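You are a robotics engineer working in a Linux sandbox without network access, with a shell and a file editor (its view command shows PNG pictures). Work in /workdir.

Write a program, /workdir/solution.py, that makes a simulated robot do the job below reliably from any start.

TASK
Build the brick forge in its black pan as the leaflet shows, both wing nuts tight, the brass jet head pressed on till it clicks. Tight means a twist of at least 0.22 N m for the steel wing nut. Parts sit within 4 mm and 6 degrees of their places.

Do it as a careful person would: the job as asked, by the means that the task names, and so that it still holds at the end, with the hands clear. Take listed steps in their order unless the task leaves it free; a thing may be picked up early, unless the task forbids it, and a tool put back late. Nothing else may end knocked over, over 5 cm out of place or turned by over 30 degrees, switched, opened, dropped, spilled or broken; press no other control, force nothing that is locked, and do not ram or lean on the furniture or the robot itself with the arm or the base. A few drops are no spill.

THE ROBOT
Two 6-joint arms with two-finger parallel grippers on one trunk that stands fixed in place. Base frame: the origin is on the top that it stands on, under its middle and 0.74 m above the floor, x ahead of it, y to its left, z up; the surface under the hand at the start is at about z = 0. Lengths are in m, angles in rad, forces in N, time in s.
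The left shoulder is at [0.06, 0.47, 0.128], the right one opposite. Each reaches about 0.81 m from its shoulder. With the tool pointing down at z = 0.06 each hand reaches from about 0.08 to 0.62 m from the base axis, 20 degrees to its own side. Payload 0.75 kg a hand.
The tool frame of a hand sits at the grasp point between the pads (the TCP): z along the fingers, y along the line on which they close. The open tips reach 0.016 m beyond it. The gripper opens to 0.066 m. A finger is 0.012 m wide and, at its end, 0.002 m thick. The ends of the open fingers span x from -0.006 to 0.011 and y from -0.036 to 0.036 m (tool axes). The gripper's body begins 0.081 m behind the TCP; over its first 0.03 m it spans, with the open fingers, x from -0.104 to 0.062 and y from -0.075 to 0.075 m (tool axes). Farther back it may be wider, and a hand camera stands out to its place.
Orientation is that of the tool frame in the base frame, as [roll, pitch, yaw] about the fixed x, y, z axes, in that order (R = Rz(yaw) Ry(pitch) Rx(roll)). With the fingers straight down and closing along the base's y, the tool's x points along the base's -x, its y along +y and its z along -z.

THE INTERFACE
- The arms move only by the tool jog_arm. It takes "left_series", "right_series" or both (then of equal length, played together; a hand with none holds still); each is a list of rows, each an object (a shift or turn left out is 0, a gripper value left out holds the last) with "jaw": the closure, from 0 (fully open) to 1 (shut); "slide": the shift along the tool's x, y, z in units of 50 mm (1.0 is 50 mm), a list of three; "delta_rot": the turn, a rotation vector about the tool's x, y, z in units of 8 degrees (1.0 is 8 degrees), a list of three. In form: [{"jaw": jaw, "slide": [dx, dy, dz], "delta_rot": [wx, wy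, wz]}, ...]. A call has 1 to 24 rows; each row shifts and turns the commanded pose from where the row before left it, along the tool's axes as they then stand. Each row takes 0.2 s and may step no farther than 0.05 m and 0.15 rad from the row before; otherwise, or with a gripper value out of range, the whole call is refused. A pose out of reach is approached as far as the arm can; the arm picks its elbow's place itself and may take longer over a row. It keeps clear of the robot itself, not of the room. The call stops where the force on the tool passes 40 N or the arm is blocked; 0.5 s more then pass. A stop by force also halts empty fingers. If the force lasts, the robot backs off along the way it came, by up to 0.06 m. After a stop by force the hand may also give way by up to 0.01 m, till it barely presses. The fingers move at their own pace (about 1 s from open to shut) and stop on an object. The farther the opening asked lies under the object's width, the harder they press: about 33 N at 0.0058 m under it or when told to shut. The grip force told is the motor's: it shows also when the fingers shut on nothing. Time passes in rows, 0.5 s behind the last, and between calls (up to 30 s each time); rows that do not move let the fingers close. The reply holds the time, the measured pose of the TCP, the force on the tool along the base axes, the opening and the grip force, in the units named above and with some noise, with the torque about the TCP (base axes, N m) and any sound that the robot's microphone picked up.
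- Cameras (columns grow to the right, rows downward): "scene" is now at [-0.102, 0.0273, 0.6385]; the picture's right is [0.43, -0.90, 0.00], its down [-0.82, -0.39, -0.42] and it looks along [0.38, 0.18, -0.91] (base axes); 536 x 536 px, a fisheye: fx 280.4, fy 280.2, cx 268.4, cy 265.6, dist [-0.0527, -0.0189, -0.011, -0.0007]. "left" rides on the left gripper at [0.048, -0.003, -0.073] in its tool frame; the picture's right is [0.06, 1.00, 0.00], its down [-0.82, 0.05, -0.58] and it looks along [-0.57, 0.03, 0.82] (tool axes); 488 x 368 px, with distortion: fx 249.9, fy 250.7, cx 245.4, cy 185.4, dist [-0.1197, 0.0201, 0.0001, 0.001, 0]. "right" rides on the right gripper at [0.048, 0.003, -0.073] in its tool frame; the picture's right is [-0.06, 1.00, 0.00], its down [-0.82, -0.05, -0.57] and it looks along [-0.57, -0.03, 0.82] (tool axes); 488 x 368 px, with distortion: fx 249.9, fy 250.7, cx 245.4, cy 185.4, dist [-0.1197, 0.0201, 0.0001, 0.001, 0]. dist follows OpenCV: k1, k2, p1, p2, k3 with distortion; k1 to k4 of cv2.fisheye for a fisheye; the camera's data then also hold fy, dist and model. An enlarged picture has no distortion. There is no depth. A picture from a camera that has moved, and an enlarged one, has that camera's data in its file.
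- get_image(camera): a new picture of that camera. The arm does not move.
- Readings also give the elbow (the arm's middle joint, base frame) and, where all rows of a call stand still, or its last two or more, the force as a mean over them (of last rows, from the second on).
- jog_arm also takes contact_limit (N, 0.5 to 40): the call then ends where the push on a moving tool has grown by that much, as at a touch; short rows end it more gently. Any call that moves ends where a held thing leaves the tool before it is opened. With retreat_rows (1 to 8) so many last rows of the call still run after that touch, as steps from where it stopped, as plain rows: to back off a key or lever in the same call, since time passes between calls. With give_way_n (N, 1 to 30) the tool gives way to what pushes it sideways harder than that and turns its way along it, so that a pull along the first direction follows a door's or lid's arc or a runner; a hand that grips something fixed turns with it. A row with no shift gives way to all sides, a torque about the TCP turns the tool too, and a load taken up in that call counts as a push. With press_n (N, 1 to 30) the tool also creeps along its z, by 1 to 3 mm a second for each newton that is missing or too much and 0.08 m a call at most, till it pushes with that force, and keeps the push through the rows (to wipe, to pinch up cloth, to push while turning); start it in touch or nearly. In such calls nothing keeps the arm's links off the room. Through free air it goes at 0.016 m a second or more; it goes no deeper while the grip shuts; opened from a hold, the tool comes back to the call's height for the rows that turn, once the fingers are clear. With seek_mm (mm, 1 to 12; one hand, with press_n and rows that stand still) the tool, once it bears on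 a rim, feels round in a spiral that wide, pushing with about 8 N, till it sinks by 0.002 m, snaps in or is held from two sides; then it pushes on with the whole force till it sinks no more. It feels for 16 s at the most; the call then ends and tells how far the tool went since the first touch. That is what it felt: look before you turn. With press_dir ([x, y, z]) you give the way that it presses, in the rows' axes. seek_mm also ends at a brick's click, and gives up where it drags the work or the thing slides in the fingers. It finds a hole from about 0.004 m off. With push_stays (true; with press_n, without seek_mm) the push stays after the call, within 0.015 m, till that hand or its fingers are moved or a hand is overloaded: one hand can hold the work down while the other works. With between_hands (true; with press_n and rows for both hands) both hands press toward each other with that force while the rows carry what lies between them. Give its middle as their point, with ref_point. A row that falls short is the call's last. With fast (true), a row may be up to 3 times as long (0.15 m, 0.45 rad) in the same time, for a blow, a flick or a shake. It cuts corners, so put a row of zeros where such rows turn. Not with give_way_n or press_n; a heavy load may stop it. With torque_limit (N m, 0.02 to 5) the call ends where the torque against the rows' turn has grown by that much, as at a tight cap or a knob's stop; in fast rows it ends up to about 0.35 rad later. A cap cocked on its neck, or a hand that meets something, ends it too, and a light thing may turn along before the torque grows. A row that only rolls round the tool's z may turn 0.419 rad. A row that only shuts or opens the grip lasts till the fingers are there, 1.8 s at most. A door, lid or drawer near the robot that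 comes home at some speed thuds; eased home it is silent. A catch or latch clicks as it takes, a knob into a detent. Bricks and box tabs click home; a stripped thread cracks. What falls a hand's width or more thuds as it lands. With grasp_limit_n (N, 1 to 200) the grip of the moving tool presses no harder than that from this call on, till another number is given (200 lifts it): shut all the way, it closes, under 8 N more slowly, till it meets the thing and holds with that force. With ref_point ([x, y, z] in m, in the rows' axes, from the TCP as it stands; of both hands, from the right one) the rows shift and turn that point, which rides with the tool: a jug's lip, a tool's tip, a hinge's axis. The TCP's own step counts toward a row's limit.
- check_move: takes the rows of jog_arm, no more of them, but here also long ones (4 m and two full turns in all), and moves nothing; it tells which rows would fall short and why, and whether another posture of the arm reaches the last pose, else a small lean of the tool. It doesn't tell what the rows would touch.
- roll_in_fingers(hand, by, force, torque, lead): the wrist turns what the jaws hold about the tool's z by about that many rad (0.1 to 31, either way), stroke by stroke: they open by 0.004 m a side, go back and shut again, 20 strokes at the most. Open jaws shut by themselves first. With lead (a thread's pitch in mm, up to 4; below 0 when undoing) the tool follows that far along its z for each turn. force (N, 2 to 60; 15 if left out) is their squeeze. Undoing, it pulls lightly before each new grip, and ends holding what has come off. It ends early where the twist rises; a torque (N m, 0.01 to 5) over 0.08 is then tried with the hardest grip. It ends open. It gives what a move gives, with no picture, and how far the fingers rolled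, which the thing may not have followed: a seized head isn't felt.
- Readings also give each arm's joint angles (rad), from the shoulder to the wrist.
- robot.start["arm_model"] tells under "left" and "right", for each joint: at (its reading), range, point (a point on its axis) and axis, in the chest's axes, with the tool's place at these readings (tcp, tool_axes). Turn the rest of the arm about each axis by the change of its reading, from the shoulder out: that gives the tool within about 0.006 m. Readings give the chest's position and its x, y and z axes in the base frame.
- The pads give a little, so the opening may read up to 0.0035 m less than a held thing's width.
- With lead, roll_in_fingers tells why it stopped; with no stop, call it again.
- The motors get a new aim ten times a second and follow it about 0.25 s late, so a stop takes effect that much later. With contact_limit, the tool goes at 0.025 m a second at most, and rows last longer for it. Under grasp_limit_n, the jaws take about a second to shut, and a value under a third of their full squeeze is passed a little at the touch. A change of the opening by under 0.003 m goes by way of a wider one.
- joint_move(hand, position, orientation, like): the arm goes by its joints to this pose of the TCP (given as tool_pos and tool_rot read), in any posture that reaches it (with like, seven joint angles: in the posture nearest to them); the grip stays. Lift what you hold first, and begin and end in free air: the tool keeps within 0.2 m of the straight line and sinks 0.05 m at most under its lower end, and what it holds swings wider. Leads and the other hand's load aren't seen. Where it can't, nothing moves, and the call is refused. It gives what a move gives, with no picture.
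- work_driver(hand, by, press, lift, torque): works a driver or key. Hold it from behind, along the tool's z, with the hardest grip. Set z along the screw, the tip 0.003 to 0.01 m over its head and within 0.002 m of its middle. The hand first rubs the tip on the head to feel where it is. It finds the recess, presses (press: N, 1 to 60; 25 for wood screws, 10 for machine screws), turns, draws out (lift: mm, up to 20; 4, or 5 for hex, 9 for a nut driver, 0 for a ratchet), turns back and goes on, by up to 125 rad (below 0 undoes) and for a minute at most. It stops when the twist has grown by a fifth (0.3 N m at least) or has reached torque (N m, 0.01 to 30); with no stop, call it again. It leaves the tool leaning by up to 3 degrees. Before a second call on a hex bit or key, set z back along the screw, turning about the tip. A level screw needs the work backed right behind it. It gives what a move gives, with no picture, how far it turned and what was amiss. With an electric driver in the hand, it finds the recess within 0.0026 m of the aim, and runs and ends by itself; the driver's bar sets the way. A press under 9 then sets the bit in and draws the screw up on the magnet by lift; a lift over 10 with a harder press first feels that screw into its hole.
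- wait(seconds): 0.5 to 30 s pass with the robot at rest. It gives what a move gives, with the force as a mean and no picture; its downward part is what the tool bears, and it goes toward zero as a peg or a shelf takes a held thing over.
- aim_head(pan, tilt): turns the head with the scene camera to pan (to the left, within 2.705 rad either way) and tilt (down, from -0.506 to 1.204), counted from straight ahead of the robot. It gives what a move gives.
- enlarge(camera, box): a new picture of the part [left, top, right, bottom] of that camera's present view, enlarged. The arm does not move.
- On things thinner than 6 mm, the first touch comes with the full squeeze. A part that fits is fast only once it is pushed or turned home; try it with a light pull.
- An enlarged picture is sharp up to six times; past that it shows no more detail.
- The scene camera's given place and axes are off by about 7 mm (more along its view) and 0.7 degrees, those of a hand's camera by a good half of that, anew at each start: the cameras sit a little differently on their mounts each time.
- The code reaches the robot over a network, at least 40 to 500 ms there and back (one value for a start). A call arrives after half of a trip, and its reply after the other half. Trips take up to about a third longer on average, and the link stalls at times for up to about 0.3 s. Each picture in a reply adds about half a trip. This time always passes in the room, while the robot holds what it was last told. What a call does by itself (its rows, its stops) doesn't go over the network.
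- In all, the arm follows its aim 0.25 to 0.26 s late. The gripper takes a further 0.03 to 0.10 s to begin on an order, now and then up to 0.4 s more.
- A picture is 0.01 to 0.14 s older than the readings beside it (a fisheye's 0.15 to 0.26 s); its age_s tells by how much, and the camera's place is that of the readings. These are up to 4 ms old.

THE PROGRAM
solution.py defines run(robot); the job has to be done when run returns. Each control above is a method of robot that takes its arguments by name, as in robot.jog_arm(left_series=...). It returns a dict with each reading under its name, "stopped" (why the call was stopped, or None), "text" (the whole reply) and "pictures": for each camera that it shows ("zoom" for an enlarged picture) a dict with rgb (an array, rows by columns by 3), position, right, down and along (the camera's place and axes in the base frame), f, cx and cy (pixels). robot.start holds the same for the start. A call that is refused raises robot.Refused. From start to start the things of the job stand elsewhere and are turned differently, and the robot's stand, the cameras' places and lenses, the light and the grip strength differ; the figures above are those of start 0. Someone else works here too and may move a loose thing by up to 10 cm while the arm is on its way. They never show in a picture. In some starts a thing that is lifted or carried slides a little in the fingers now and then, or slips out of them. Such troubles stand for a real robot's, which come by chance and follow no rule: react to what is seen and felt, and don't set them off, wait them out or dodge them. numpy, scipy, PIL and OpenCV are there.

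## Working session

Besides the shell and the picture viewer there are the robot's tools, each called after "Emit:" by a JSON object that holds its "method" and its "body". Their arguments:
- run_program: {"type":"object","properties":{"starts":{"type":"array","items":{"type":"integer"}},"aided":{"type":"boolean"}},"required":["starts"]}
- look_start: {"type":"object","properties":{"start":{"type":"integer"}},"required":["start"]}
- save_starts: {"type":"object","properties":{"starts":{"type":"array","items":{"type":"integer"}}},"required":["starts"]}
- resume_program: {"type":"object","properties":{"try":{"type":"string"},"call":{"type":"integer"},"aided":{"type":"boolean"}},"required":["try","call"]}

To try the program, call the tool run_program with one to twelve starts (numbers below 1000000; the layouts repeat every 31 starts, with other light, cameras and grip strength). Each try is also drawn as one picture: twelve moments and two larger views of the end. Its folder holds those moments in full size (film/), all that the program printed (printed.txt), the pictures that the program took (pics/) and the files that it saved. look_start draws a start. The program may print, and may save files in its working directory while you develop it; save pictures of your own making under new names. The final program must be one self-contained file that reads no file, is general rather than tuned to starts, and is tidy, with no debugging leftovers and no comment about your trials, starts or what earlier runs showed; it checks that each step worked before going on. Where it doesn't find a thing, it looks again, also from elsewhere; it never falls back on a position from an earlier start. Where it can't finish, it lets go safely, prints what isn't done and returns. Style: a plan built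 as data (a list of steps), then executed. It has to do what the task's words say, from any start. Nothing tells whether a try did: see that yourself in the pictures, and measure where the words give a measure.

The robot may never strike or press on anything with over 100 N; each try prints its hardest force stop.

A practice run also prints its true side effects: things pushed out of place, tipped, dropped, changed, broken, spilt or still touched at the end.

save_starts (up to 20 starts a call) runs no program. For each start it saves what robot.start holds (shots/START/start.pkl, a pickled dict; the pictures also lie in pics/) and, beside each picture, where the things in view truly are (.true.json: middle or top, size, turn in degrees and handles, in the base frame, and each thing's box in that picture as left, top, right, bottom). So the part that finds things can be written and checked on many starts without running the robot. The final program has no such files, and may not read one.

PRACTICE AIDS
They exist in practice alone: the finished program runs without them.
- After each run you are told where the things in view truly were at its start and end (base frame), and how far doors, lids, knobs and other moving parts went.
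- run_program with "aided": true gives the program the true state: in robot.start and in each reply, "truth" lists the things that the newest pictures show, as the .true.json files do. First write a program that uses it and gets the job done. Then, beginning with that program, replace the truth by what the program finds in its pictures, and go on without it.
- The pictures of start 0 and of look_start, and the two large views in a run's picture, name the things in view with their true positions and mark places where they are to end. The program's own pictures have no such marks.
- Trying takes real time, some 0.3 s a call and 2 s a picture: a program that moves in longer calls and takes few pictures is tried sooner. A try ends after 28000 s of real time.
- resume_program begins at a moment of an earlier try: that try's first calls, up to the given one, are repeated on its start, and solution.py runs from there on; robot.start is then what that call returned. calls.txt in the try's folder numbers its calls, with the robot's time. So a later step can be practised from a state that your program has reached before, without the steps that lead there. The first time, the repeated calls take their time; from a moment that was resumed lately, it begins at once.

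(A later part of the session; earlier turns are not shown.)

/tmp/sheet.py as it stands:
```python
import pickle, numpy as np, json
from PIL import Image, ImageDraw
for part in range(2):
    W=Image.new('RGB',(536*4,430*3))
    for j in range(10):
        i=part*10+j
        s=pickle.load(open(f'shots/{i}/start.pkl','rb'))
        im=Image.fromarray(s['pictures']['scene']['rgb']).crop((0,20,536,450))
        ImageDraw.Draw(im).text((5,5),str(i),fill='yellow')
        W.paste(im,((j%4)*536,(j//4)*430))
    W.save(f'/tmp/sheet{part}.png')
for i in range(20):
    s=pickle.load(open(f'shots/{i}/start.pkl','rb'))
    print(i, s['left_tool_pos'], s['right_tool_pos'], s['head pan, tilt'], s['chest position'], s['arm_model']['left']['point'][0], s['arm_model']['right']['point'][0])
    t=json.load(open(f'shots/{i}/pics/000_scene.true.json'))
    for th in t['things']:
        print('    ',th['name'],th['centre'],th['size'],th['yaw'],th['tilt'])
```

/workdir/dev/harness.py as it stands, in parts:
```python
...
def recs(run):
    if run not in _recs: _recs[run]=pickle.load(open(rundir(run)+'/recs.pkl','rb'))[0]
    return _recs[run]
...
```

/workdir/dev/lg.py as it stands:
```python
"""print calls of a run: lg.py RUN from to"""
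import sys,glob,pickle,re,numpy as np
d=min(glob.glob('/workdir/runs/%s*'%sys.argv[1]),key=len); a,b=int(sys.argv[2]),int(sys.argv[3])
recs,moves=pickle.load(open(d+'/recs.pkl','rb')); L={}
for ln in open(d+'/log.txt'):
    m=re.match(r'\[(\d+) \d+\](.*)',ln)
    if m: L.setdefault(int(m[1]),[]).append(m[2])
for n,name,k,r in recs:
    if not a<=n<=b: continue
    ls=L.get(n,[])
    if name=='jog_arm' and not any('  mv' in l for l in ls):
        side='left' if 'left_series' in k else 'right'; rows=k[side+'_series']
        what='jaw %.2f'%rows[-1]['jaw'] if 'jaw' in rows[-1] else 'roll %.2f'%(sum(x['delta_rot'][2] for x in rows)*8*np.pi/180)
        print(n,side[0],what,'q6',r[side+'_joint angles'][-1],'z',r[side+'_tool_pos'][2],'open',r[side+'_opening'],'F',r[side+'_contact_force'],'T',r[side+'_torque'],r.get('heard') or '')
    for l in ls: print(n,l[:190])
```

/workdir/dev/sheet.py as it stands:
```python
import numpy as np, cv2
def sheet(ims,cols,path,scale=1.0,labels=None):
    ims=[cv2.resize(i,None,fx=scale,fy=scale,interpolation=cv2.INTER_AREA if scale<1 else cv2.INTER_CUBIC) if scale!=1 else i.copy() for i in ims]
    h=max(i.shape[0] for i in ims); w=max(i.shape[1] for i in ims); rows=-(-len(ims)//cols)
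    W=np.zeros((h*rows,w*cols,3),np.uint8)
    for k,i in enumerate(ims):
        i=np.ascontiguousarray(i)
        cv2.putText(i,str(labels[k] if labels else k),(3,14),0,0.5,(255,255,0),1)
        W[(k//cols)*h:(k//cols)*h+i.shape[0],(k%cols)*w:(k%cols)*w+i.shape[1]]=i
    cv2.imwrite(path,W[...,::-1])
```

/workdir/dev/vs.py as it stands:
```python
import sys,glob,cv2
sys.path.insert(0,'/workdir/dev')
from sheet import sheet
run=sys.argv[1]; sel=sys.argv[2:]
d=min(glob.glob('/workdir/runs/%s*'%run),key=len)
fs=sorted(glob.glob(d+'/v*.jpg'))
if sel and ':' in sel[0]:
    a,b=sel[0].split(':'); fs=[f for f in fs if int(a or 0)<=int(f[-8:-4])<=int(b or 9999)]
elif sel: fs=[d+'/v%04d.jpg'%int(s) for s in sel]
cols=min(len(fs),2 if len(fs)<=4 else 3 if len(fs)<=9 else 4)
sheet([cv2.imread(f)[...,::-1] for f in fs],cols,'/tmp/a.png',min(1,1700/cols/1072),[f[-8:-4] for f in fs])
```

View /tmp/a.png

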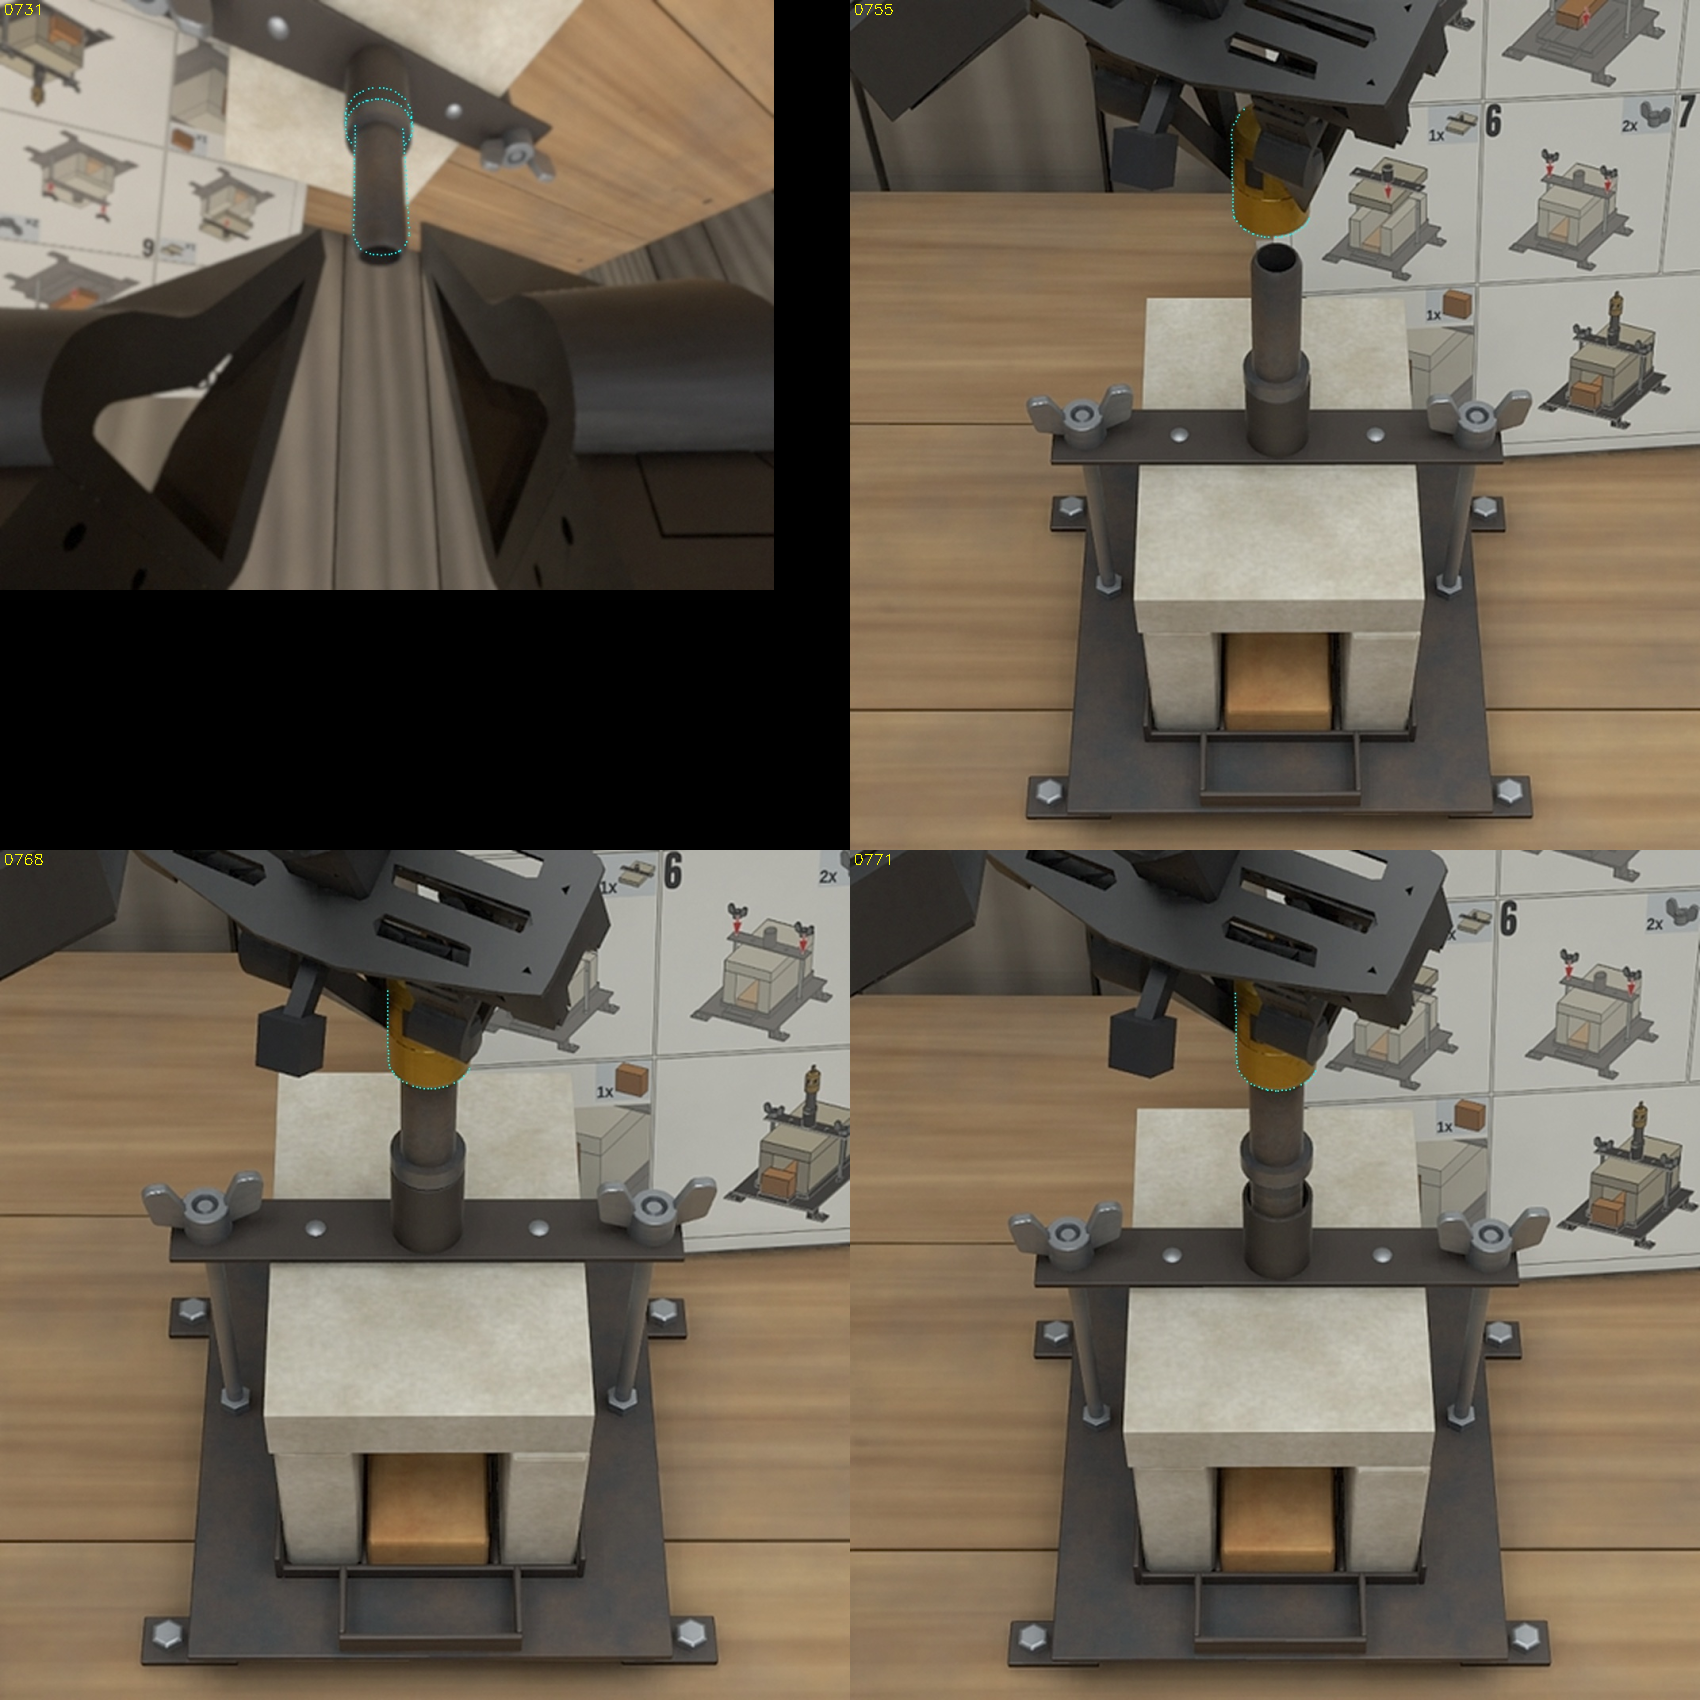

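```bash
cd /workdir/dev; python lg.py 038_start61 868 915 | grep -v "  mv" | cut -c1-190; python vs.py 038_start61 887 892 911 915
```

```text
872  look right | pan 0.84/60  | first wall 0.98/51  | roof 0.93/11   TRUE d[0, 0, 2] tilt 0/1
872  look scene | pan 0.75/125  | roof 0.71/52  | first nut 0.88/161  | tube 0.81/47   TRUE d[0, 0, 2] tilt 0/1
872  look right | door 0.83/163 [5.8, -0.6, 1.6, -0.4, -7.7, -0.2]  TRUE d[0, 0, 0] tilt 19/19
872  look scene | door 0.84/21   TRUE d[0, 0, 0] tilt 19/19
874 r roll 0.01 q6 -0.089 z 0.0942 open 0.0319 F [1.7, 5.6, -0.7] T [-0.15, -0.03, -0.02] 
875 r jaw 0.39 q6 -0.089 z 0.0943 open 0.0398 F [0.8, 3.6, -0.2] T [-0.09, 0.01, 0.01] 
879  look right | pan 0.92/67  | tile 0.34/71  | first wall 0.86/47  | second wall 0.86/16  | roof 0.82/55   TRUE d[0, 0, 2] tilt 0/1
879  look scene | pan 0.69/106   TRUE d[0, 0, 2] tilt 0/1
879  look right | door 0.96/134 [-2.1, -1.6, -3.1, 2.1, 2.0, -0.1]  TRUE d[0, -2, 2] tilt 14/15
879  look scene | door 0.84/35 [1.3, 0.0, -0.4, 0.4, -1.0, 0.0]  TRUE d[0, -1, 1] tilt 14/15
880 r jaw 1.00 q6 -0.099 z 0.1461 open 0.0 F [1.2, 4.3, 2.7] T [-0.08, 0.01, -0.05] 
885 r jaw 0.00 q6 -0.148 z 0.1504 open 0.066 F [-0.4, -1.8, -1.5] T [0.1, -0.03, 0.05] 
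887  look right | pan 0.93/65  | tile 0.79/45  | first wall 0.84/47  | second wall 0.78/25  | roof 0.79/60   TRUE d[0, 0, 2] tilt 0/1
887  look scene | pan 0.75/118  | first nut 0.87/126   TRUE d[0, 0, 2] tilt 0/1
887  look right | door 0.92/117 [-2.1, -0.5, 0.3, 0.4, 2.4, 0.4]  TRUE d[0, -2, 2] tilt 13/15
887  look scene | door 0.70/40   TRUE d[1, -2, 1] tilt 13/15
887  look scene | door 0.77/35 [0.5, 0.1, -0.1, -2.6, 0.2, 0.2]  TRUE d[-1, -1, 1] tilt 13/17
887  look right | door 0.97/115 [0.1, -0.0, -1.8, 3.4, -0.1, -0.2]  TRUE d[0, -1, -1] tilt 13/14
892  look right  TRUE d[0, 0, 2] tilt 0/1
892  look scene | pan 0.75/277  | tile 0.19/34  | first wall 0.61/31  | second wall 0.63/40  | roof 0.70/192  | first nut 0.89/161  | second nut 0.81/123  | tube 0.65/61   TRUE d[0, 0, 2] ti
892  look right  TRUE d[0, -1, -1] tilt 13/14
892  look scene | door 0.85/120   TRUE d[0, -1, 0] tilt 13/13
892  PRINT stand the door in its slot: the door is not seen in its place
896  look scene | pan 0.75/278  | tile 0.19/33  | first wall 0.59/30  | second wall 0.62/40  | roof 0.71/191  | first nut 0.88/161  | second nut 0.81/123  | tube 0.65/60   TRUE d[0, 0, 2] ti
897 r jaw 1.00 q6 0.08 z 0.3197 open 0.0 F [-0.8, 0.1, -1.6] T [-0.03, -0.09, -0.02] 
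901  look right | pan 0.89/48  | tile 0.82/27  | first wall 0.85/54  | roof 0.71/66   TRUE d[0, 0, 2] tilt 0/1
901  look scene | pan 0.75/121  | first nut 0.87/136   TRUE d[0, 0, 2] tilt 0/1
901  look right | door 0.95/75 [-0.2, 0.6, 1.6, -0.3, 0.3, -0.2]  TRUE d[1, -1, -1] tilt 13/12
901  look scene | door 0.91/38   TRUE d[1, -1, -1] tilt 13/12
908 r jaw 0.00 q6 -0.15 z 0.1503 open 0.0662 F [1.5, 5.0, 1.1] T [-0.15, 0.0, 0.01] 
910  look right | pan 0.94/63  | tile 0.77/28  | first wall 0.76/49  | second wall 0.75/24  | roof 0.79/62   TRUE d[0, 0, 2] tilt 0/1
910  look scene | pan 0.76/122  | first nut 0.87/120   TRUE d[0, 0, 2] tilt 0/1
910  look right | door 0.97/116   TRUE d[0, -1, 0] tilt 12/12
910  look scene | door 0.82/41   TRUE d[0, -1, -1] tilt 12/12
915  look right  TRUE d[0, 0, 2] tilt 0/1
915  look scene | pan 0.75/277  | tile 0.19/32  | first wall 0.64/30  | second wall 0.62/40  | roof 0.72/191  | first nut 0.88/161  | second nut 0.81/123  | tube 0.65/60   TRUE d[0, 0, 2] ti
915  look right  TRUE d[0, -1, -1] tilt 12/12
915  look scene | door 0.84/121   TRUE d[0, -1, -1] tilt 12/12
915  PRINT stand the door in its slot: the door is not seen in its place[ WARN:0@0.050] global loadsave.cpp:275 findDecoder imread_('/workdir/runs/038_start61/v0911.jpg'): can't open/read file: check file path/integrity
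Traceback (most recent call last):
  File "/workdir/dev/vs.py", line 11, in <module>
    sheet([cv2.imread(f)[...,::-1] for f in fs],cols,'/tmp/a.png',min(1,1700/cols/1072),[f[-8:-4] for f in fs])
           ~~~~~~~~~~~~~^^^^^^^^^^
TypeError: 'NoneType' object is not subscriptable
```

View /tmp/a.png

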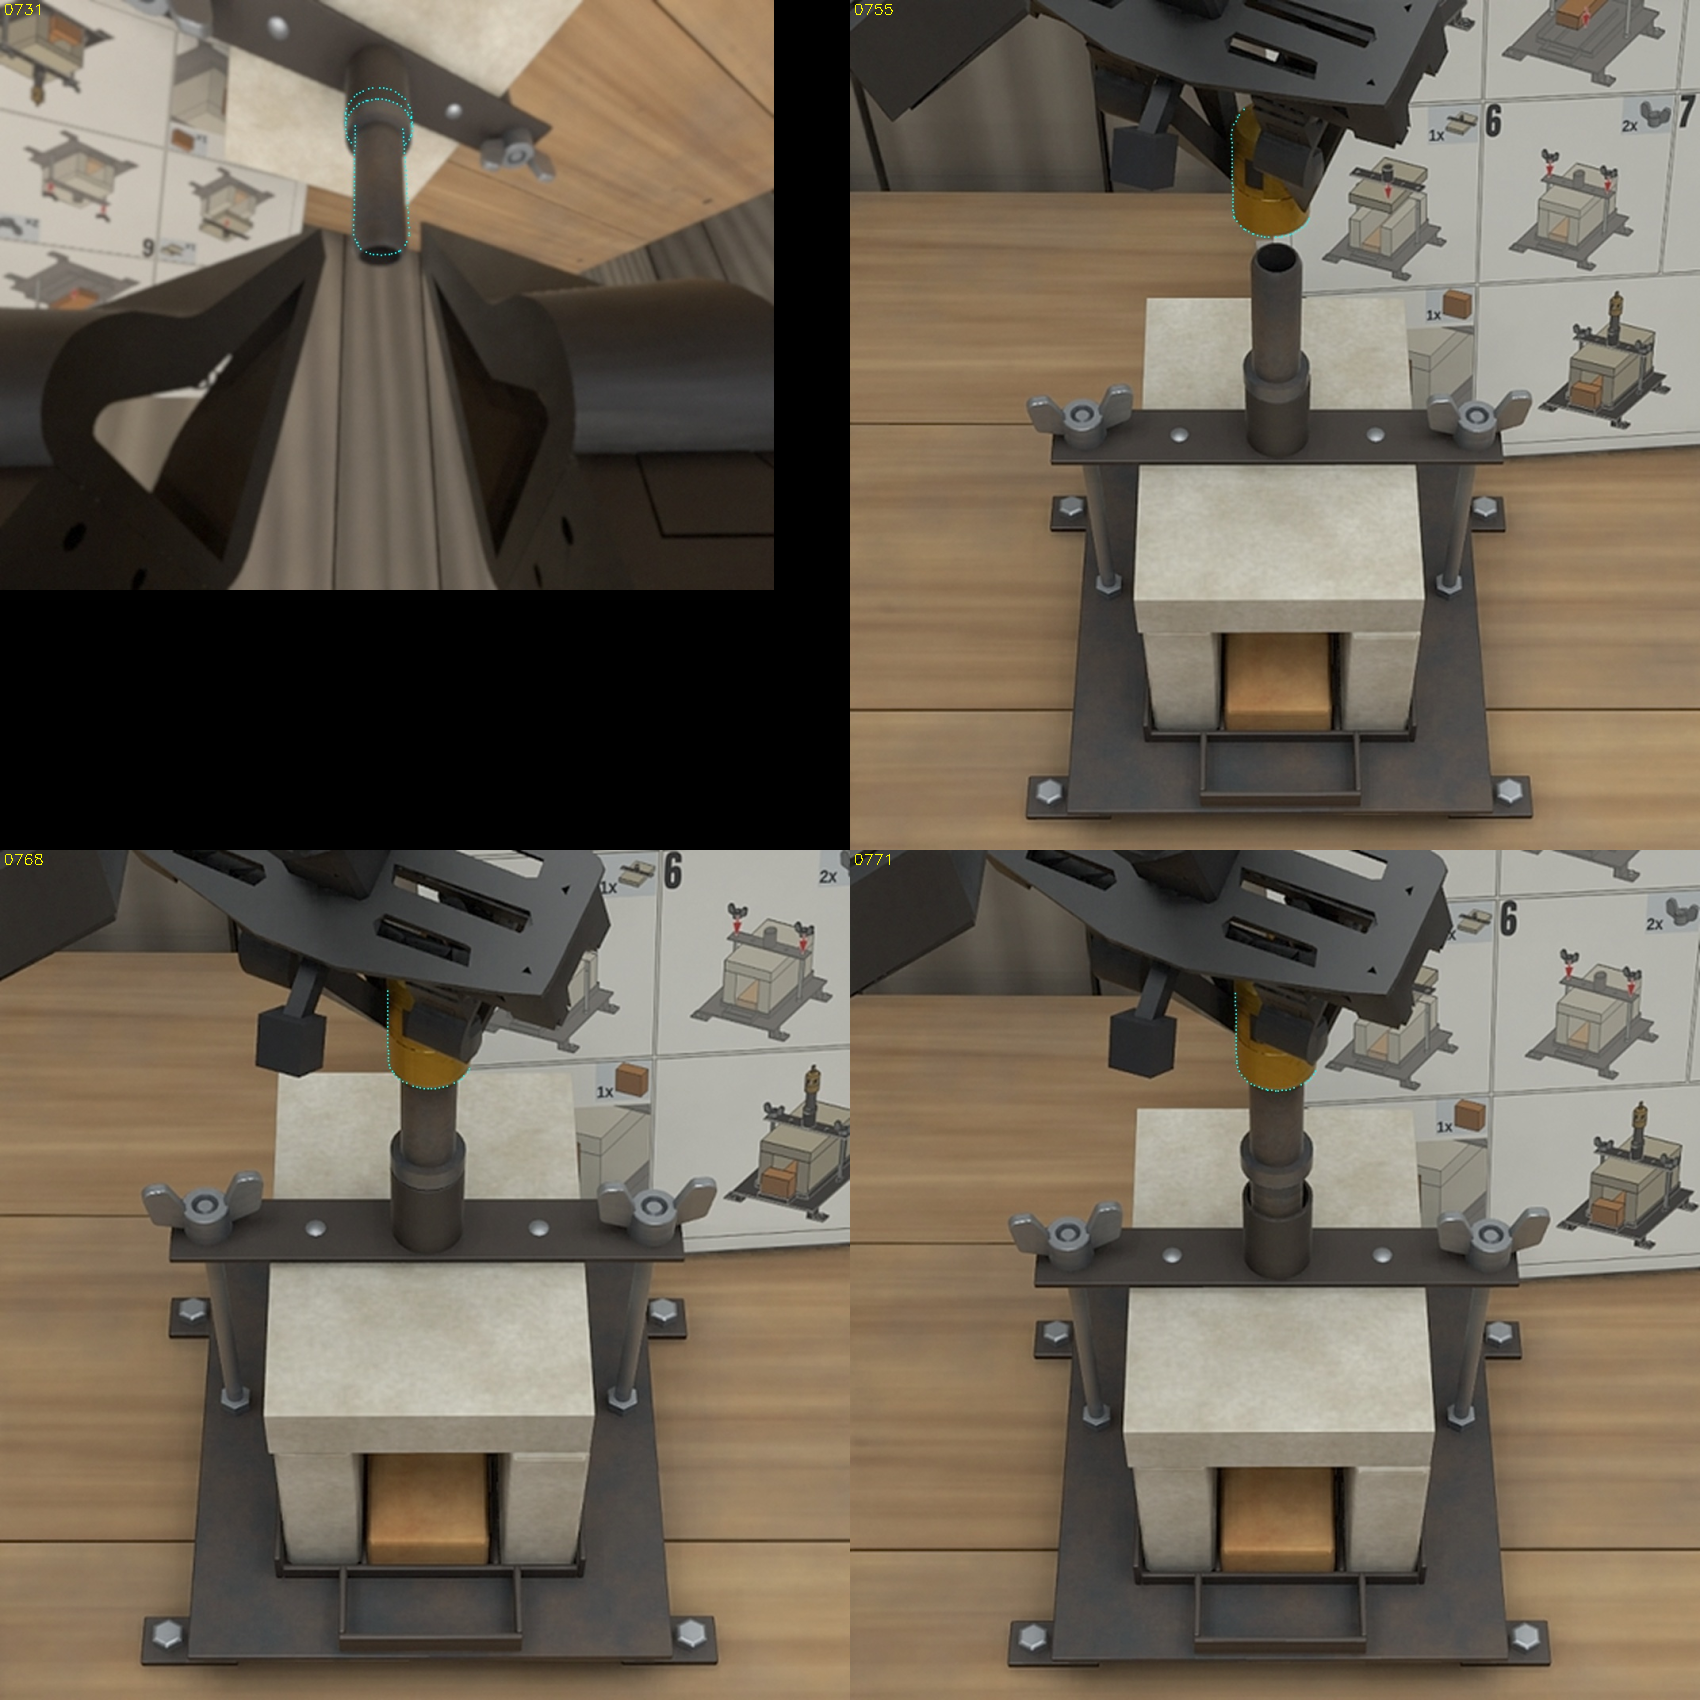

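```bash
cd /workdir/dev; python lg.py 038_start61 862 1006 | grep -E "  mv.*contact|look (right|left) \| door|PRINT" | cut -c1-150; python vs.py 038_start61 872 879 887 892 901 1002; python - <<'E'
import cv2; im=cv2.imread('/tmp/a.png'); cv2.imwrite('/tmp/a.png',cv2.resize(im,None,fx=.8,fy=.8,interpolation=cv2.INTER_AREA))
E
```

```text
869    mv right 6 err [-1.4, 1.2, -7.3, 0.2, 0.4, 0.1] F [-1.8, -6.9, 13.4] contact
870    mv right 4 err [-2.7, 3.4, -7.1, 0.4, 0.5, 0.0] F [-2.7, -9.3, 12.6] contact
872  look right | door 0.83/163 [5.8, -0.6, 1.6, -0.4, -7.7, -0.2]  TRUE d[0, 0, 0] tilt 19/19
873    mv right 6 err [-4.3, -0.3, -3.1, -0.7, 0.2, 0.2] F [2.3, -3.1, -3.3] contact
879  look right | door 0.96/134 [-2.1, -1.6, -3.1, 2.1, 2.0, -0.1]  TRUE d[0, -2, 2] tilt 14/15
882    mv right 4 err [0.1, -0.7, -2.6, -0.1, -0.1, 0.1] F [-1.3, 1.1, 8.0] contact
883    mv right 8 err [10.7, -2.9, -10.3, -0.4, 0.1, -0.7] F [-6.2, -5.8, 15.2] contact
887  look right | door 0.92/117 [-2.1, -0.5, 0.3, 0.4, 2.4, 0.4]  TRUE d[0, -2, 2] tilt 13/15
887  look right | door 0.97/115 [0.1, -0.0, -1.8, 3.4, -0.1, -0.2]  TRUE d[0, -1, -1] tilt 13/14
892  PRINT stand the door in its slot: the door is not seen in its place
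901  look right | door 0.95/75 [-0.2, 0.6, 1.6, -0.3, 0.3, -0.2]  TRUE d[1, -1, -1] tilt 13/12
905    mv right 3 err [-0.8, -1.7, -4.9, -0.4, 0.3, -0.0] F [-0.9, 0.1, 12.7] contact
906    mv right 7 err [7.6, -2.5, -9.2, -0.4, 0.2, -0.6] F [-5.5, -5.5, 16.1] contact
910  look right | door 0.97/116   TRUE d[0, -1, 0] tilt 12/12
915  PRINT stand the door in its slot: the door is not seen in its place
924  look right | door 0.96/72 [-0.3, 0.6, 1.6, -0.3, 0.3, -0.2]  TRUE d[0, -1, -1] tilt 12/12
927    mv right 3 err [-0.5, -0.2, -5.3, -0.1, 0.3, -0.1] F [-1.7, 0.7, 12.6] contact
928    mv right 7 err [7.7, -2.9, -9.5, -0.4, 0.4, -0.9] F [-5.2, -3.4, 15.3] contact
932  look right | door 0.97/116   TRUE d[0, -1, -1] tilt 12/12
937  PRINT stand the door in its slot: the door is not seen in its place
946  look right | door 0.95/81 [-0.1, 0.6, 1.4, -0.1, 0.2, -0.1]  TRUE d[0, -1, -1] tilt 12/12
948    mv right 3 err [-0.5, -0.4, -5.1, -0.0, 0.2, 0.2] F [-1.9, -1.1, 13.7] contact
949    mv right 7 err [7.3, -2.6, -9.9, -0.5, 0.3, -0.4] F [-5.5, -4.0, 17.1] contact
953  look right | door 0.97/116   TRUE d[0, -1, -1] tilt 11/11
958  PRINT stand the door in its slot: the door is not seen in its place
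967  look right | door 0.95/72 [-0.1, 1.0, 1.8, -0.1, 0.2, -0.1]  TRUE d[0, -1, -1] tilt 11/11
971    mv right 3 err [0.3, -1.6, -5.7, -0.6, 0.1, -0.1] F [1.6, 5.1, 4.2] contact
972    mv right 7 err [8.1, -2.9, -9.6, -0.8, 0.1, -0.6] F [-5.6, -5.4, 13.8] contact
976  look right | door 0.89/111 [-1.7, -1.1, 1.7, -1.3, 1.6, -0.1]  TRUE d[0, -2, 1] tilt 11/12
981  PRINT stand the door in its slot: the door is not seen in its place
990  look right | door 0.95/73 [0.0, -0.9, 1.8, 0.1, -0.1, -0.1]  TRUE d[0, -1, -1] tilt 11/11
992    mv right 3 err [-0.6, 0.5, -5.6, -0.1, 0.3, 0.1] F [-2.5, -3.1, 14.4] contact
993    mv right 6 err [-2.2, 0.1, -7.9, -0.7, 0.7, -0.1] F [-2.6, -4.7, 11.6] contact
997  look right | door 0.91/155 [2.3, -0.9, 0.1, -10.0, -2.1, 0.0]  TRUE d[0, -2, 1] tilt 0/2
997  look right | door 0.91/155 [2.3, -0.9, 0.1, -10.0, -2.1, 0.0]  TRUE d[0, -2, 1] tilt 0/2
1002  PRINT stand the door in its slot: the door is not seen in its place
1006  PRINT The forge is built.
```

View /tmp/a.png

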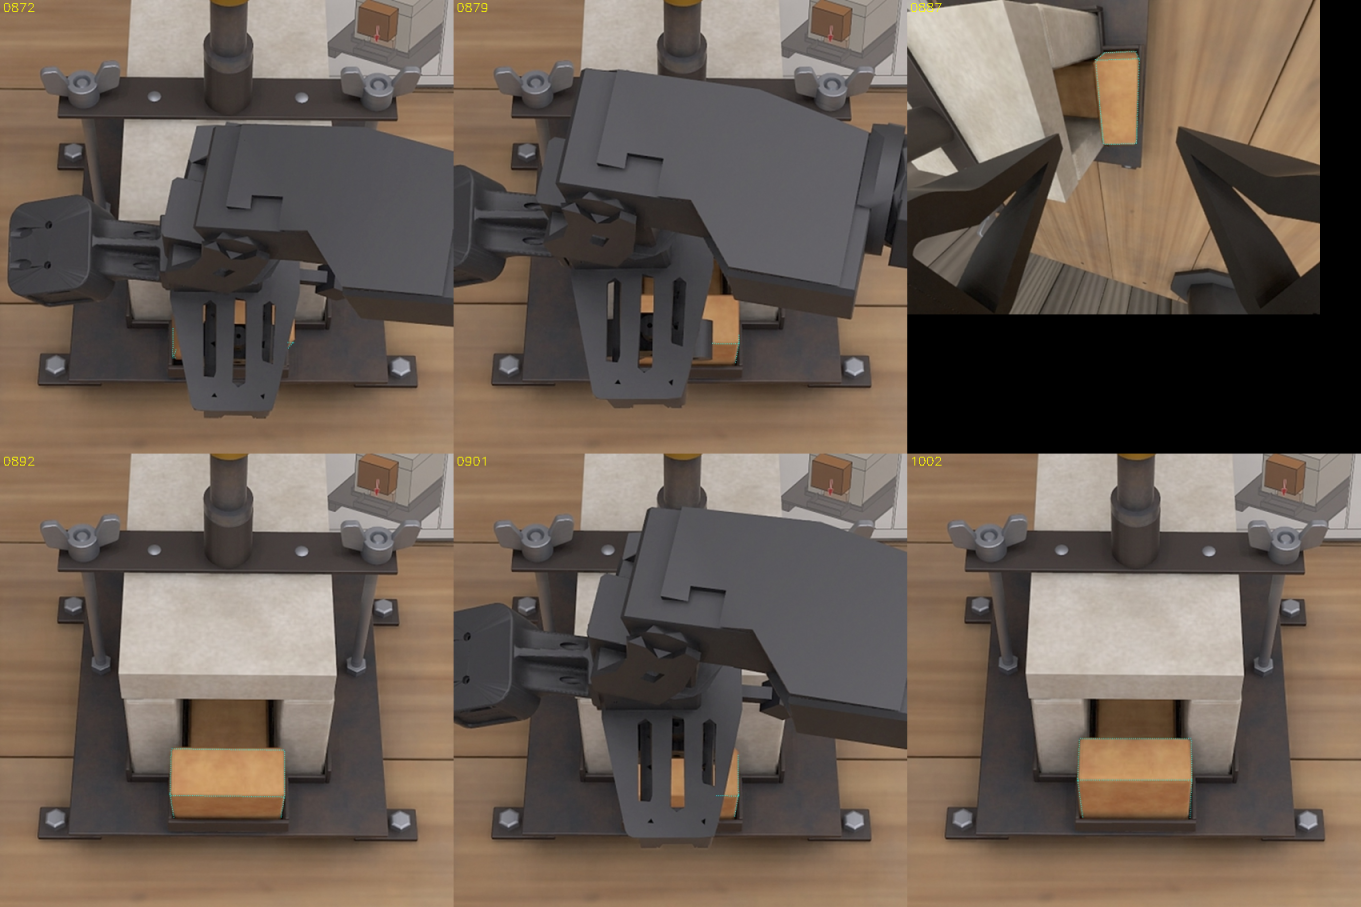

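```bash
cd /workdir/dev; python lg.py 038_start55 576 676 | grep -vE "look (scene|right|left)( \| (pan|tile|roof|first|second)|  TRUE|$)" | cut -c1-210; python - <<'E'
from harness import *
for r in recs('038_start55'):
    if r[0] in (587,643): print(r[0],r[3]['text'][:700])
E
```

```text
576  TEXT right hand would fall short: row 2, 3 (row 2: joint 6 at its end (1 is at the shoulder); short by 0.04 m and 0.349 rad; no clear posture reaches the last pose from here; it does with t
576  PICK tube right cost 0.9 lean -34 open 0.041 at [0.09, -0.353, 0.0] 0
577 r jaw 0.38 q6 -0.281 z 0.193 open 0.0409 F [-3.4, -3.8, -2.6] T [0.11, -0.03, 0.0] 
579    mv right 2 err [0.2, 0.4, -0.5, 0.1, -0.1, -0.0] F [-5.9, -6.0, -3.8] 
580    mv right 12 err [-0.2, -2.1, 0.3, -0.0, -0.0, 0.3] F [2.3, 3.2, 0.5] 
581    mv right 2 err [-0.2, 1.1, -1.1, -0.3, 0.1, -0.3] F [-0.1, 0.6, 1.9] 
583  look right | tube 0.89/84 [0.5, -1.3, 0.1, -0.0, 0.0, 0.4]  TRUE d[5, -3, 0] tilt 0/0
583  look scene | tube 0.68/65   TRUE d[5, -2, 0] tilt 0/0
583  look scene | tube 0.68/68 [0.1, -0.6, 0.1, -0.0, 0.1, 2.4]  TRUE d[5, -2, 0] tilt 0/0
583  look right | tube 0.88/85   TRUE d[5, -2, 0] tilt 0/0
585    mv right 3 err [-1.0, -0.3, -1.2, -0.0, 0.0, 0.0] F [0.6, 0.7, 1.7] 
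586  look right | tube 0.82/80   TRUE d[5, -2, 0] tilt 0/0
587  TEXT right hand out of reach, approached as far as the arm can: row 4 (row 4: the arm would meet the robot's body; short by 0.004 m and 0.0 rad)
587    mv right 4 err [-2.7, -0.8, -3.4, 0.0, 0.1, -0.2] F [-0.3, 0.1, 2.4] 
587  PRINT put the burner tube in: the right arm was short of reach
590 r jaw 0.26 q6 -2.847 z 0.1038 open 0.0488 F [0.6, 1.1, 1.9] T [-0.09, 0.08, 0.02] 
591    mv right 6 err [3.5, 2.0, 2.8, 0.4, -0.5, 0.1] F [-1.0, -1.2, -2.0] 
593    mv right 2 err [-0.2, 0.4, 1.6, 0.1, -0.1, 0.0] F [-0.1, 0.0, -2.3] 
594 r roll 2.41 q6 -0.949 z 0.1681 open 0.0488 F [0.2, -0.9, -2.4] T [0.05, 0.03, 0.0] 
595    mv right 18 err [1.6, 0.1, 0.1, -0.1, -0.1, -0.3] F [-2.4, 0.6, -3.3] 
596    mv right 1 err [-0.1, 0.2, -0.4, 0.1, -0.2, 0.2] F [-2.8, 0.4, -3.1] 
598  TEXT right hand would fall short: row 3 (row 3: the arm would meet the robot's body; short by 0.011 m and 0.0 rad; no clear posture reaches the last pose from here; it does with the tool tu
599  TEXT right hand would fall short: row 3 (row 3: the arm would meet the robot's body; short by 0.011 m and 0.0 rad; no clear posture reaches the last pose from here; it does with the tool tu
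600  TEXT right hand would fall short: row 3 (row 3: the arm would meet the robot's body; short by 0.011 m and 0.0 rad; no clear posture reaches the last pose from here; it does with the tool tu
601  TEXT right hand would fall short: row 3 (row 3: the arm would meet the robot's body; short by 0.011 m and 0.0 rad; no clear posture reaches the last pose from here; it does with the tool tu
602  TEXT right hand would fall short: row 3 (row 3: the arm would meet the robot's body; short by 0.011 m and 0.0 rad; no clear posture reaches the last pose from here; it does with the tool tu
603  TEXT right hand would fall short: row 3 (row 3: the arm would meet the robot's body; short by 0.011 m and 0.0 rad; no clear posture reaches the last pose from here; it does with the tool tu
604  TEXT right hand would fall short: row 3 (row 3: the arm would meet the robot's body; short by 0.011 m and 0.0 rad; no clear posture reaches the last pose from here; it does with the tool tu
605  TEXT right hand would fall short: row 2, 3 (row 2: joint 6 at its end (1 is at the shoulder); short by 0.04 m and 0.349 rad; no clear posture reaches the last pose from here; it does with t
605  PICK tube right cost 1.2 lean -34 open 0.041 at [0.09, -0.353, 0.0] 3
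606 r jaw 0.38 q6 -0.014 z 0.318 open 0.041 F [1.6, -0.4, 1.8] T [0.0, 0.12, -0.04] 
607 r roll -2.64 q6 -2.065 z 0.1732 open 0.041 F [0.5, 0.1, 1.4] T [0.08, -0.09, -0.02] 
608    mv right 17 err [0.7, -0.8, -0.0, -0.2, 0.0, 0.2] F [1.6, 1.6, 1.8] 
609    mv right 2 err [0.6, 0.6, 0.1, -0.1, -0.2, -0.3] F [-0.2, 1.1, 2.1] 
611  look right | tube 0.85/71   TRUE d[5, -3, 0] tilt 0/0
611  look scene | tube 0.70/64   TRUE d[5, -2, 0] tilt 0/0
611  look scene | tube 0.69/67   TRUE d[5, -2, 0] tilt 0/0
611  look right | tube 0.85/74   TRUE d[5, -2, 0] tilt 0/0
613    mv right 3 err [0.1, -0.5, -1.3, 0.1, 0.1, -0.2] F [2.9, 3.1, 0.7] 
614  look right | tube 0.75/67   TRUE d[5, -2, 0] tilt 0/0
615    mv right 4 err [-1.8, 0.6, -2.5, 0.1, 0.1, -0.0] F [1.0, 1.8, 0.7] 
616    mv right 1 err [-1.8, 0.2, -2.1, -0.0, 0.2, 0.0] F [1.9, 1.6, 1.5] 
617    mv right 1 err [-1.6, 0.3, -2.0, -0.0, 0.2, 0.0] F [1.4, 0.1, 1.6] 
618    mv right 1 err [-1.7, 0.1, -2.0, -0.0, 0.2, 0.0] F [1.4, 0.1, 0.8] 
619    mv right 1 err [-1.7, 0.2, -1.9, -0.0, 0.2, 0.0] F [1.3, 0.1, 0.9] 
620    mv right 1 err [-1.6, 0.3, -1.9, 0.0, 0.2, 0.0] F [0.4, 1.0, 0.5] 
621    mv right 1 err [-1.5, 0.4, -1.8, 0.0, 0.2, -0.0] F [1.1, 0.7, 1.8] 
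622    mv right 1 err [-1.4, 0.4, -1.7, 0.0, 0.2, 0.0] F [0.8, 0.3, 0.4] 
623    mv right 1 err [-1.4, 0.5, -1.7, 0.0, 0.2, -0.0] F [1.2, 0.7, 0.4] 
624  look right | tube 0.77/63   TRUE d[5, -2, 0] tilt 0/0
625 r jaw 1.00 q6 -2.857 z 0.1031 open 0.0198 F [0.0, 0.4, 0.0] T [0.0, -0.04, 0.03] 
627    mv right 4 err [0.6, 0.7, -1.3, 0.5, -0.5, -0.1] F [-0.1, -0.3, -3.7] 
629  look right | tube 0.57/83 [1.5, 0.4, 3.2, 1.6, -4.0, 0.1]  TRUE d[2, -3, 3] tilt 1/3
629  look scene | tube 0.27/49   TRUE d[2, -3, 3] tilt 1/3
629  look scene | tube 0.52/48 [-0.8, -0.3, 1.1, 0.2, 0.7, 0.5]  TRUE d[4, -2, 1] tilt 1/1
629  look right | tube 0.61/79   TRUE d[4, -2, 0] tilt 1/1
630    mv right 3 err [-1.9, 0.3, -3.3, 0.0, 0.3, 0.1] F [-0.2, 0.5, -3.6] 
631 r roll 1.13 q6 -1.401 z 0.1785 open 0.0198 F [-1.5, -5.3, -1.8] T [-0.06, 0.13, 0.06] 
632    mv right 44 err [-5.8, 1.7, -13.2, -0.0, 0.6, 0.1] F [-2.9, -5.8, -4.3] 
633    mv right 1 err [-2.1, -0.6, -14.9, -1.1, 0.8, -0.1] F [6.6, 9.3, 4.7] 
635  look right | tube 0.82/132 [0.4, 0.1, -0.1, -0.1, 0.3, 1.4]  TRUE d[1, 1, 2] tilt 1/2
635  look scene | tube 0.80/114 [0.0, -0.1, -0.2, 0.3, -0.2, 4.6]  TRUE d[2, 1, 2] tilt 1/1
636    mv right 2 err [-2.0, -0.6, -16.1, -1.4, 1.0, 0.0] F [-3.4, -6.3, -5.4] 
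637    mv right 6 err [-0.7, -1.7, -16.6, -1.5, 0.8, 0.3] F [-0.9, -1.2, -0.4] 
638    mv right 6 err [-3.5, -2.5, -12.0, -1.2, 0.9, 0.4] F [2.1, 4.0, 2.5] 
639    mv right 5 err [-1.7, -0.6, -20.3, -2.0, 1.2, 0.2] F [0.1, 1.7, -1.4] 
640    mv right 8 err [-0.2, 1.8, -29.8, -2.6, 1.7, 0.5] F [2.6, 3.4, 2.1] 
641    mv right 11 err [-6.0, -5.4, 0.9, -0.3, 0.1, 0.2] F [6.4, 9.7, 3.3] 
642    mv right 2 err [-0.8, 0.6, -28.3, -2.8, 1.3, 0.5] F [0.7, 1.1, -1.4] 
643  TEXT right hand out of reach, approached as far as the arm can: row 1 (row 1: the arm is stretched; short by 0.011 m and 0.017 rad)
643    mv right 10 err [0.6, 2.6, -29.8, -4.1, 2.1, 0.6] F [-1.4, -2.7, -2.0] 
643  PRINT put the burner tube in: the right arm was short of reach
647  look right | tube 0.87/135 [18.7, 7.9, 2.3, 4.6, -10.9, 0.1]  TRUE d[2, 1, 0] tilt 1/1
647  look scene | tube 0.69/118 [-0.8, -0.5, 0.5, 0.2, -0.1, -1.3]  TRUE d[3, 2, 0] tilt 1/1
649    mv right 1 err [5.1, -5.2, -29.8, -3.7, 2.4, -0.3] F [1.0, 6.7, 17.7] 
650    mv right 2 err [-1.6, -0.9, 20.9, 2.6, -1.8, -0.1] F [5.7, 10.2, 3.2] 
651 r roll 0.05 q6 0.682 z 0.1105 open 0.0199 F [3.6, 4.2, -1.4] T [-0.11, 0.03, -0.09] 
652    mv right 25 err [-1.4, 0.2, 2.2, 0.2, -0.5, -0.1] F [3.3, 3.2, -2.0] 
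653    mv right 1 err [0.8, -0.1, 0.3, -0.1, 0.2, 0.2] F [4.1, 3.7, -0.9] 
654    mv right 2 err [0.0, -1.8, -0.6, -0.1, 0.1, -0.1] F [-1.2, 0.8, 0.6] 
655    mv right 1 err [-0.3, 0.4, 0.7, -0.0, 0.2, 0.3] F [0.8, 1.8, -0.2] 
656    mv right 4 err [0.5, 0.3, -0.9, 0.1, 0.0, 0.2] F [-0.9, 1.8, 1.1] contact
657 r roll 0.00 q6 0.731 z 0.0919 open 0.0199 F [1.9, 2.7, -0.8] T [-0.08, 0.06, -0.05] 
658 r jaw 0.56 q6 0.731 z 0.0919 open 0.0288 F [2.2, 2.2, -1.6] T [0.01, 0.0, 0.01] 
660    mv right 7 err [0.1, -0.2, -0.4, 0.1, 0.1, -0.1] F [3.0, 3.1, -1.0] 
661 r jaw 0.44 q6 0.681 z 0.1334 open 0.0367 F [1.6, 1.4, -0.2] T [-0.03, 0.03, -0.04] 
662    mv right 6 err [0.8, 0.9, 2.0, 0.0, -0.1, -0.1] F [0.9, 0.1, -3.4] 
663    mv right 15 err [0.3, 1.0, 1.1, -0.2, -0.0, -0.1] F [-2.1, 0.4, -3.2] 
671  TEXT right hand would fall short: row 2, 3 (row 2: the arm would meet the robot's body; short by 0.05 m and 0.07 rad; another posture of the arm reaches the last pose)
673  TEXT right hand would fall short: row 2, 3 (row 2: the arm would meet the robot's body; short by 0.05 m and 0.07 rad; another posture of the arm reaches the last pose)
673  PICK tube right cost 2.3 lean -56 open 0.041 at [0.356, -0.186, 0.014] -163
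674 r jaw 0.38 q6 -0.026 z 0.3181 open 0.0409 F [0.7, -0.1, 2.0] T [-0.03, 0.0, 0.01] 
675 r roll -2.19 q6 -1.337 z 0.1632 open 0.0409 F [0.3, -0.6, 2.6] T [-0.07, 0.07, -0.06] 
676    mv right 20 err [0.6, -0.7, -0.6, -0.0, 0.1, -0.1] F [0.1, 0.1, 2.5] 
587 time_s: 907.2
left_tool_pos: [0.2812, 0.5098, 0.3202]
left_tool_rot: [3.128, 0.016, -2.953]
left_contact_force: [-0.9, 0.0, 0.1]
left_torque: [-0.01, 0.03, -0.03]
left_opening: 0.0657
left_gripper_force: 0.1
left_joint angles: [-0.164, -0.405, 0.0, 1.662, -0.016, 1.869, 0.019]
left_elbow: [-0.0004, 0.4614, 0.4284]
right_tool_pos: [0.0859, -0.3524, 0.1046]
right_tool_rot: [-3.093, 0.632, 0.566]
right_contact_force: [-0.3, 0.1, 2.4]
right_torque: [-0.1, 0.06, 0.05]
right_opening: 0.0409
right_gripper_force: 0.0
right_joint angles: [0.925, -0.305, 0.0, 2.464, 0.255, 1.569, -2.847]
right_elbow: [0.0419, -0.4985, 0.4329]
right hand out of reach, approached as far as the arm can: row 4 (row 4: the
643 time_s: 981.0
left_tool_pos: [0.2813, 0.5098, 0.32]
left_tool_rot: [3.128, 0.014, -2.953]
left_contact_force: [0.3, 0.4, 0.8]
left_torque: [0.06, -0.01, -0.01]
left_opening: 0.0657
left_gripper_force: 0.0
left_joint angles: [-0.164, -0.405, 0.0, 1.662, -0.016, 1.871, 0.019]
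left_elbow: [-0.0025, 0.4589, 0.4246]
right_tool_pos: [0.3951, -0.0032, 0.3195]
right_tool_rot: [3.086, 0.537, -2.765]
right_contact_force: [-1.4, -2.7, -2.0]
right_torque: [0.11, -0.06, 0.05]
right_opening: 0.0198
right_gripper_force: 25.8
right_joint angles: [1.042, 0.707, 0.0, 0.248, -0.278, 1.71, 0.543]
right_elbow: [0.1808, -0.2631, 0.3176]
right hand out of reach, approached as far as the arm can: row 1 (row 1: the 
```

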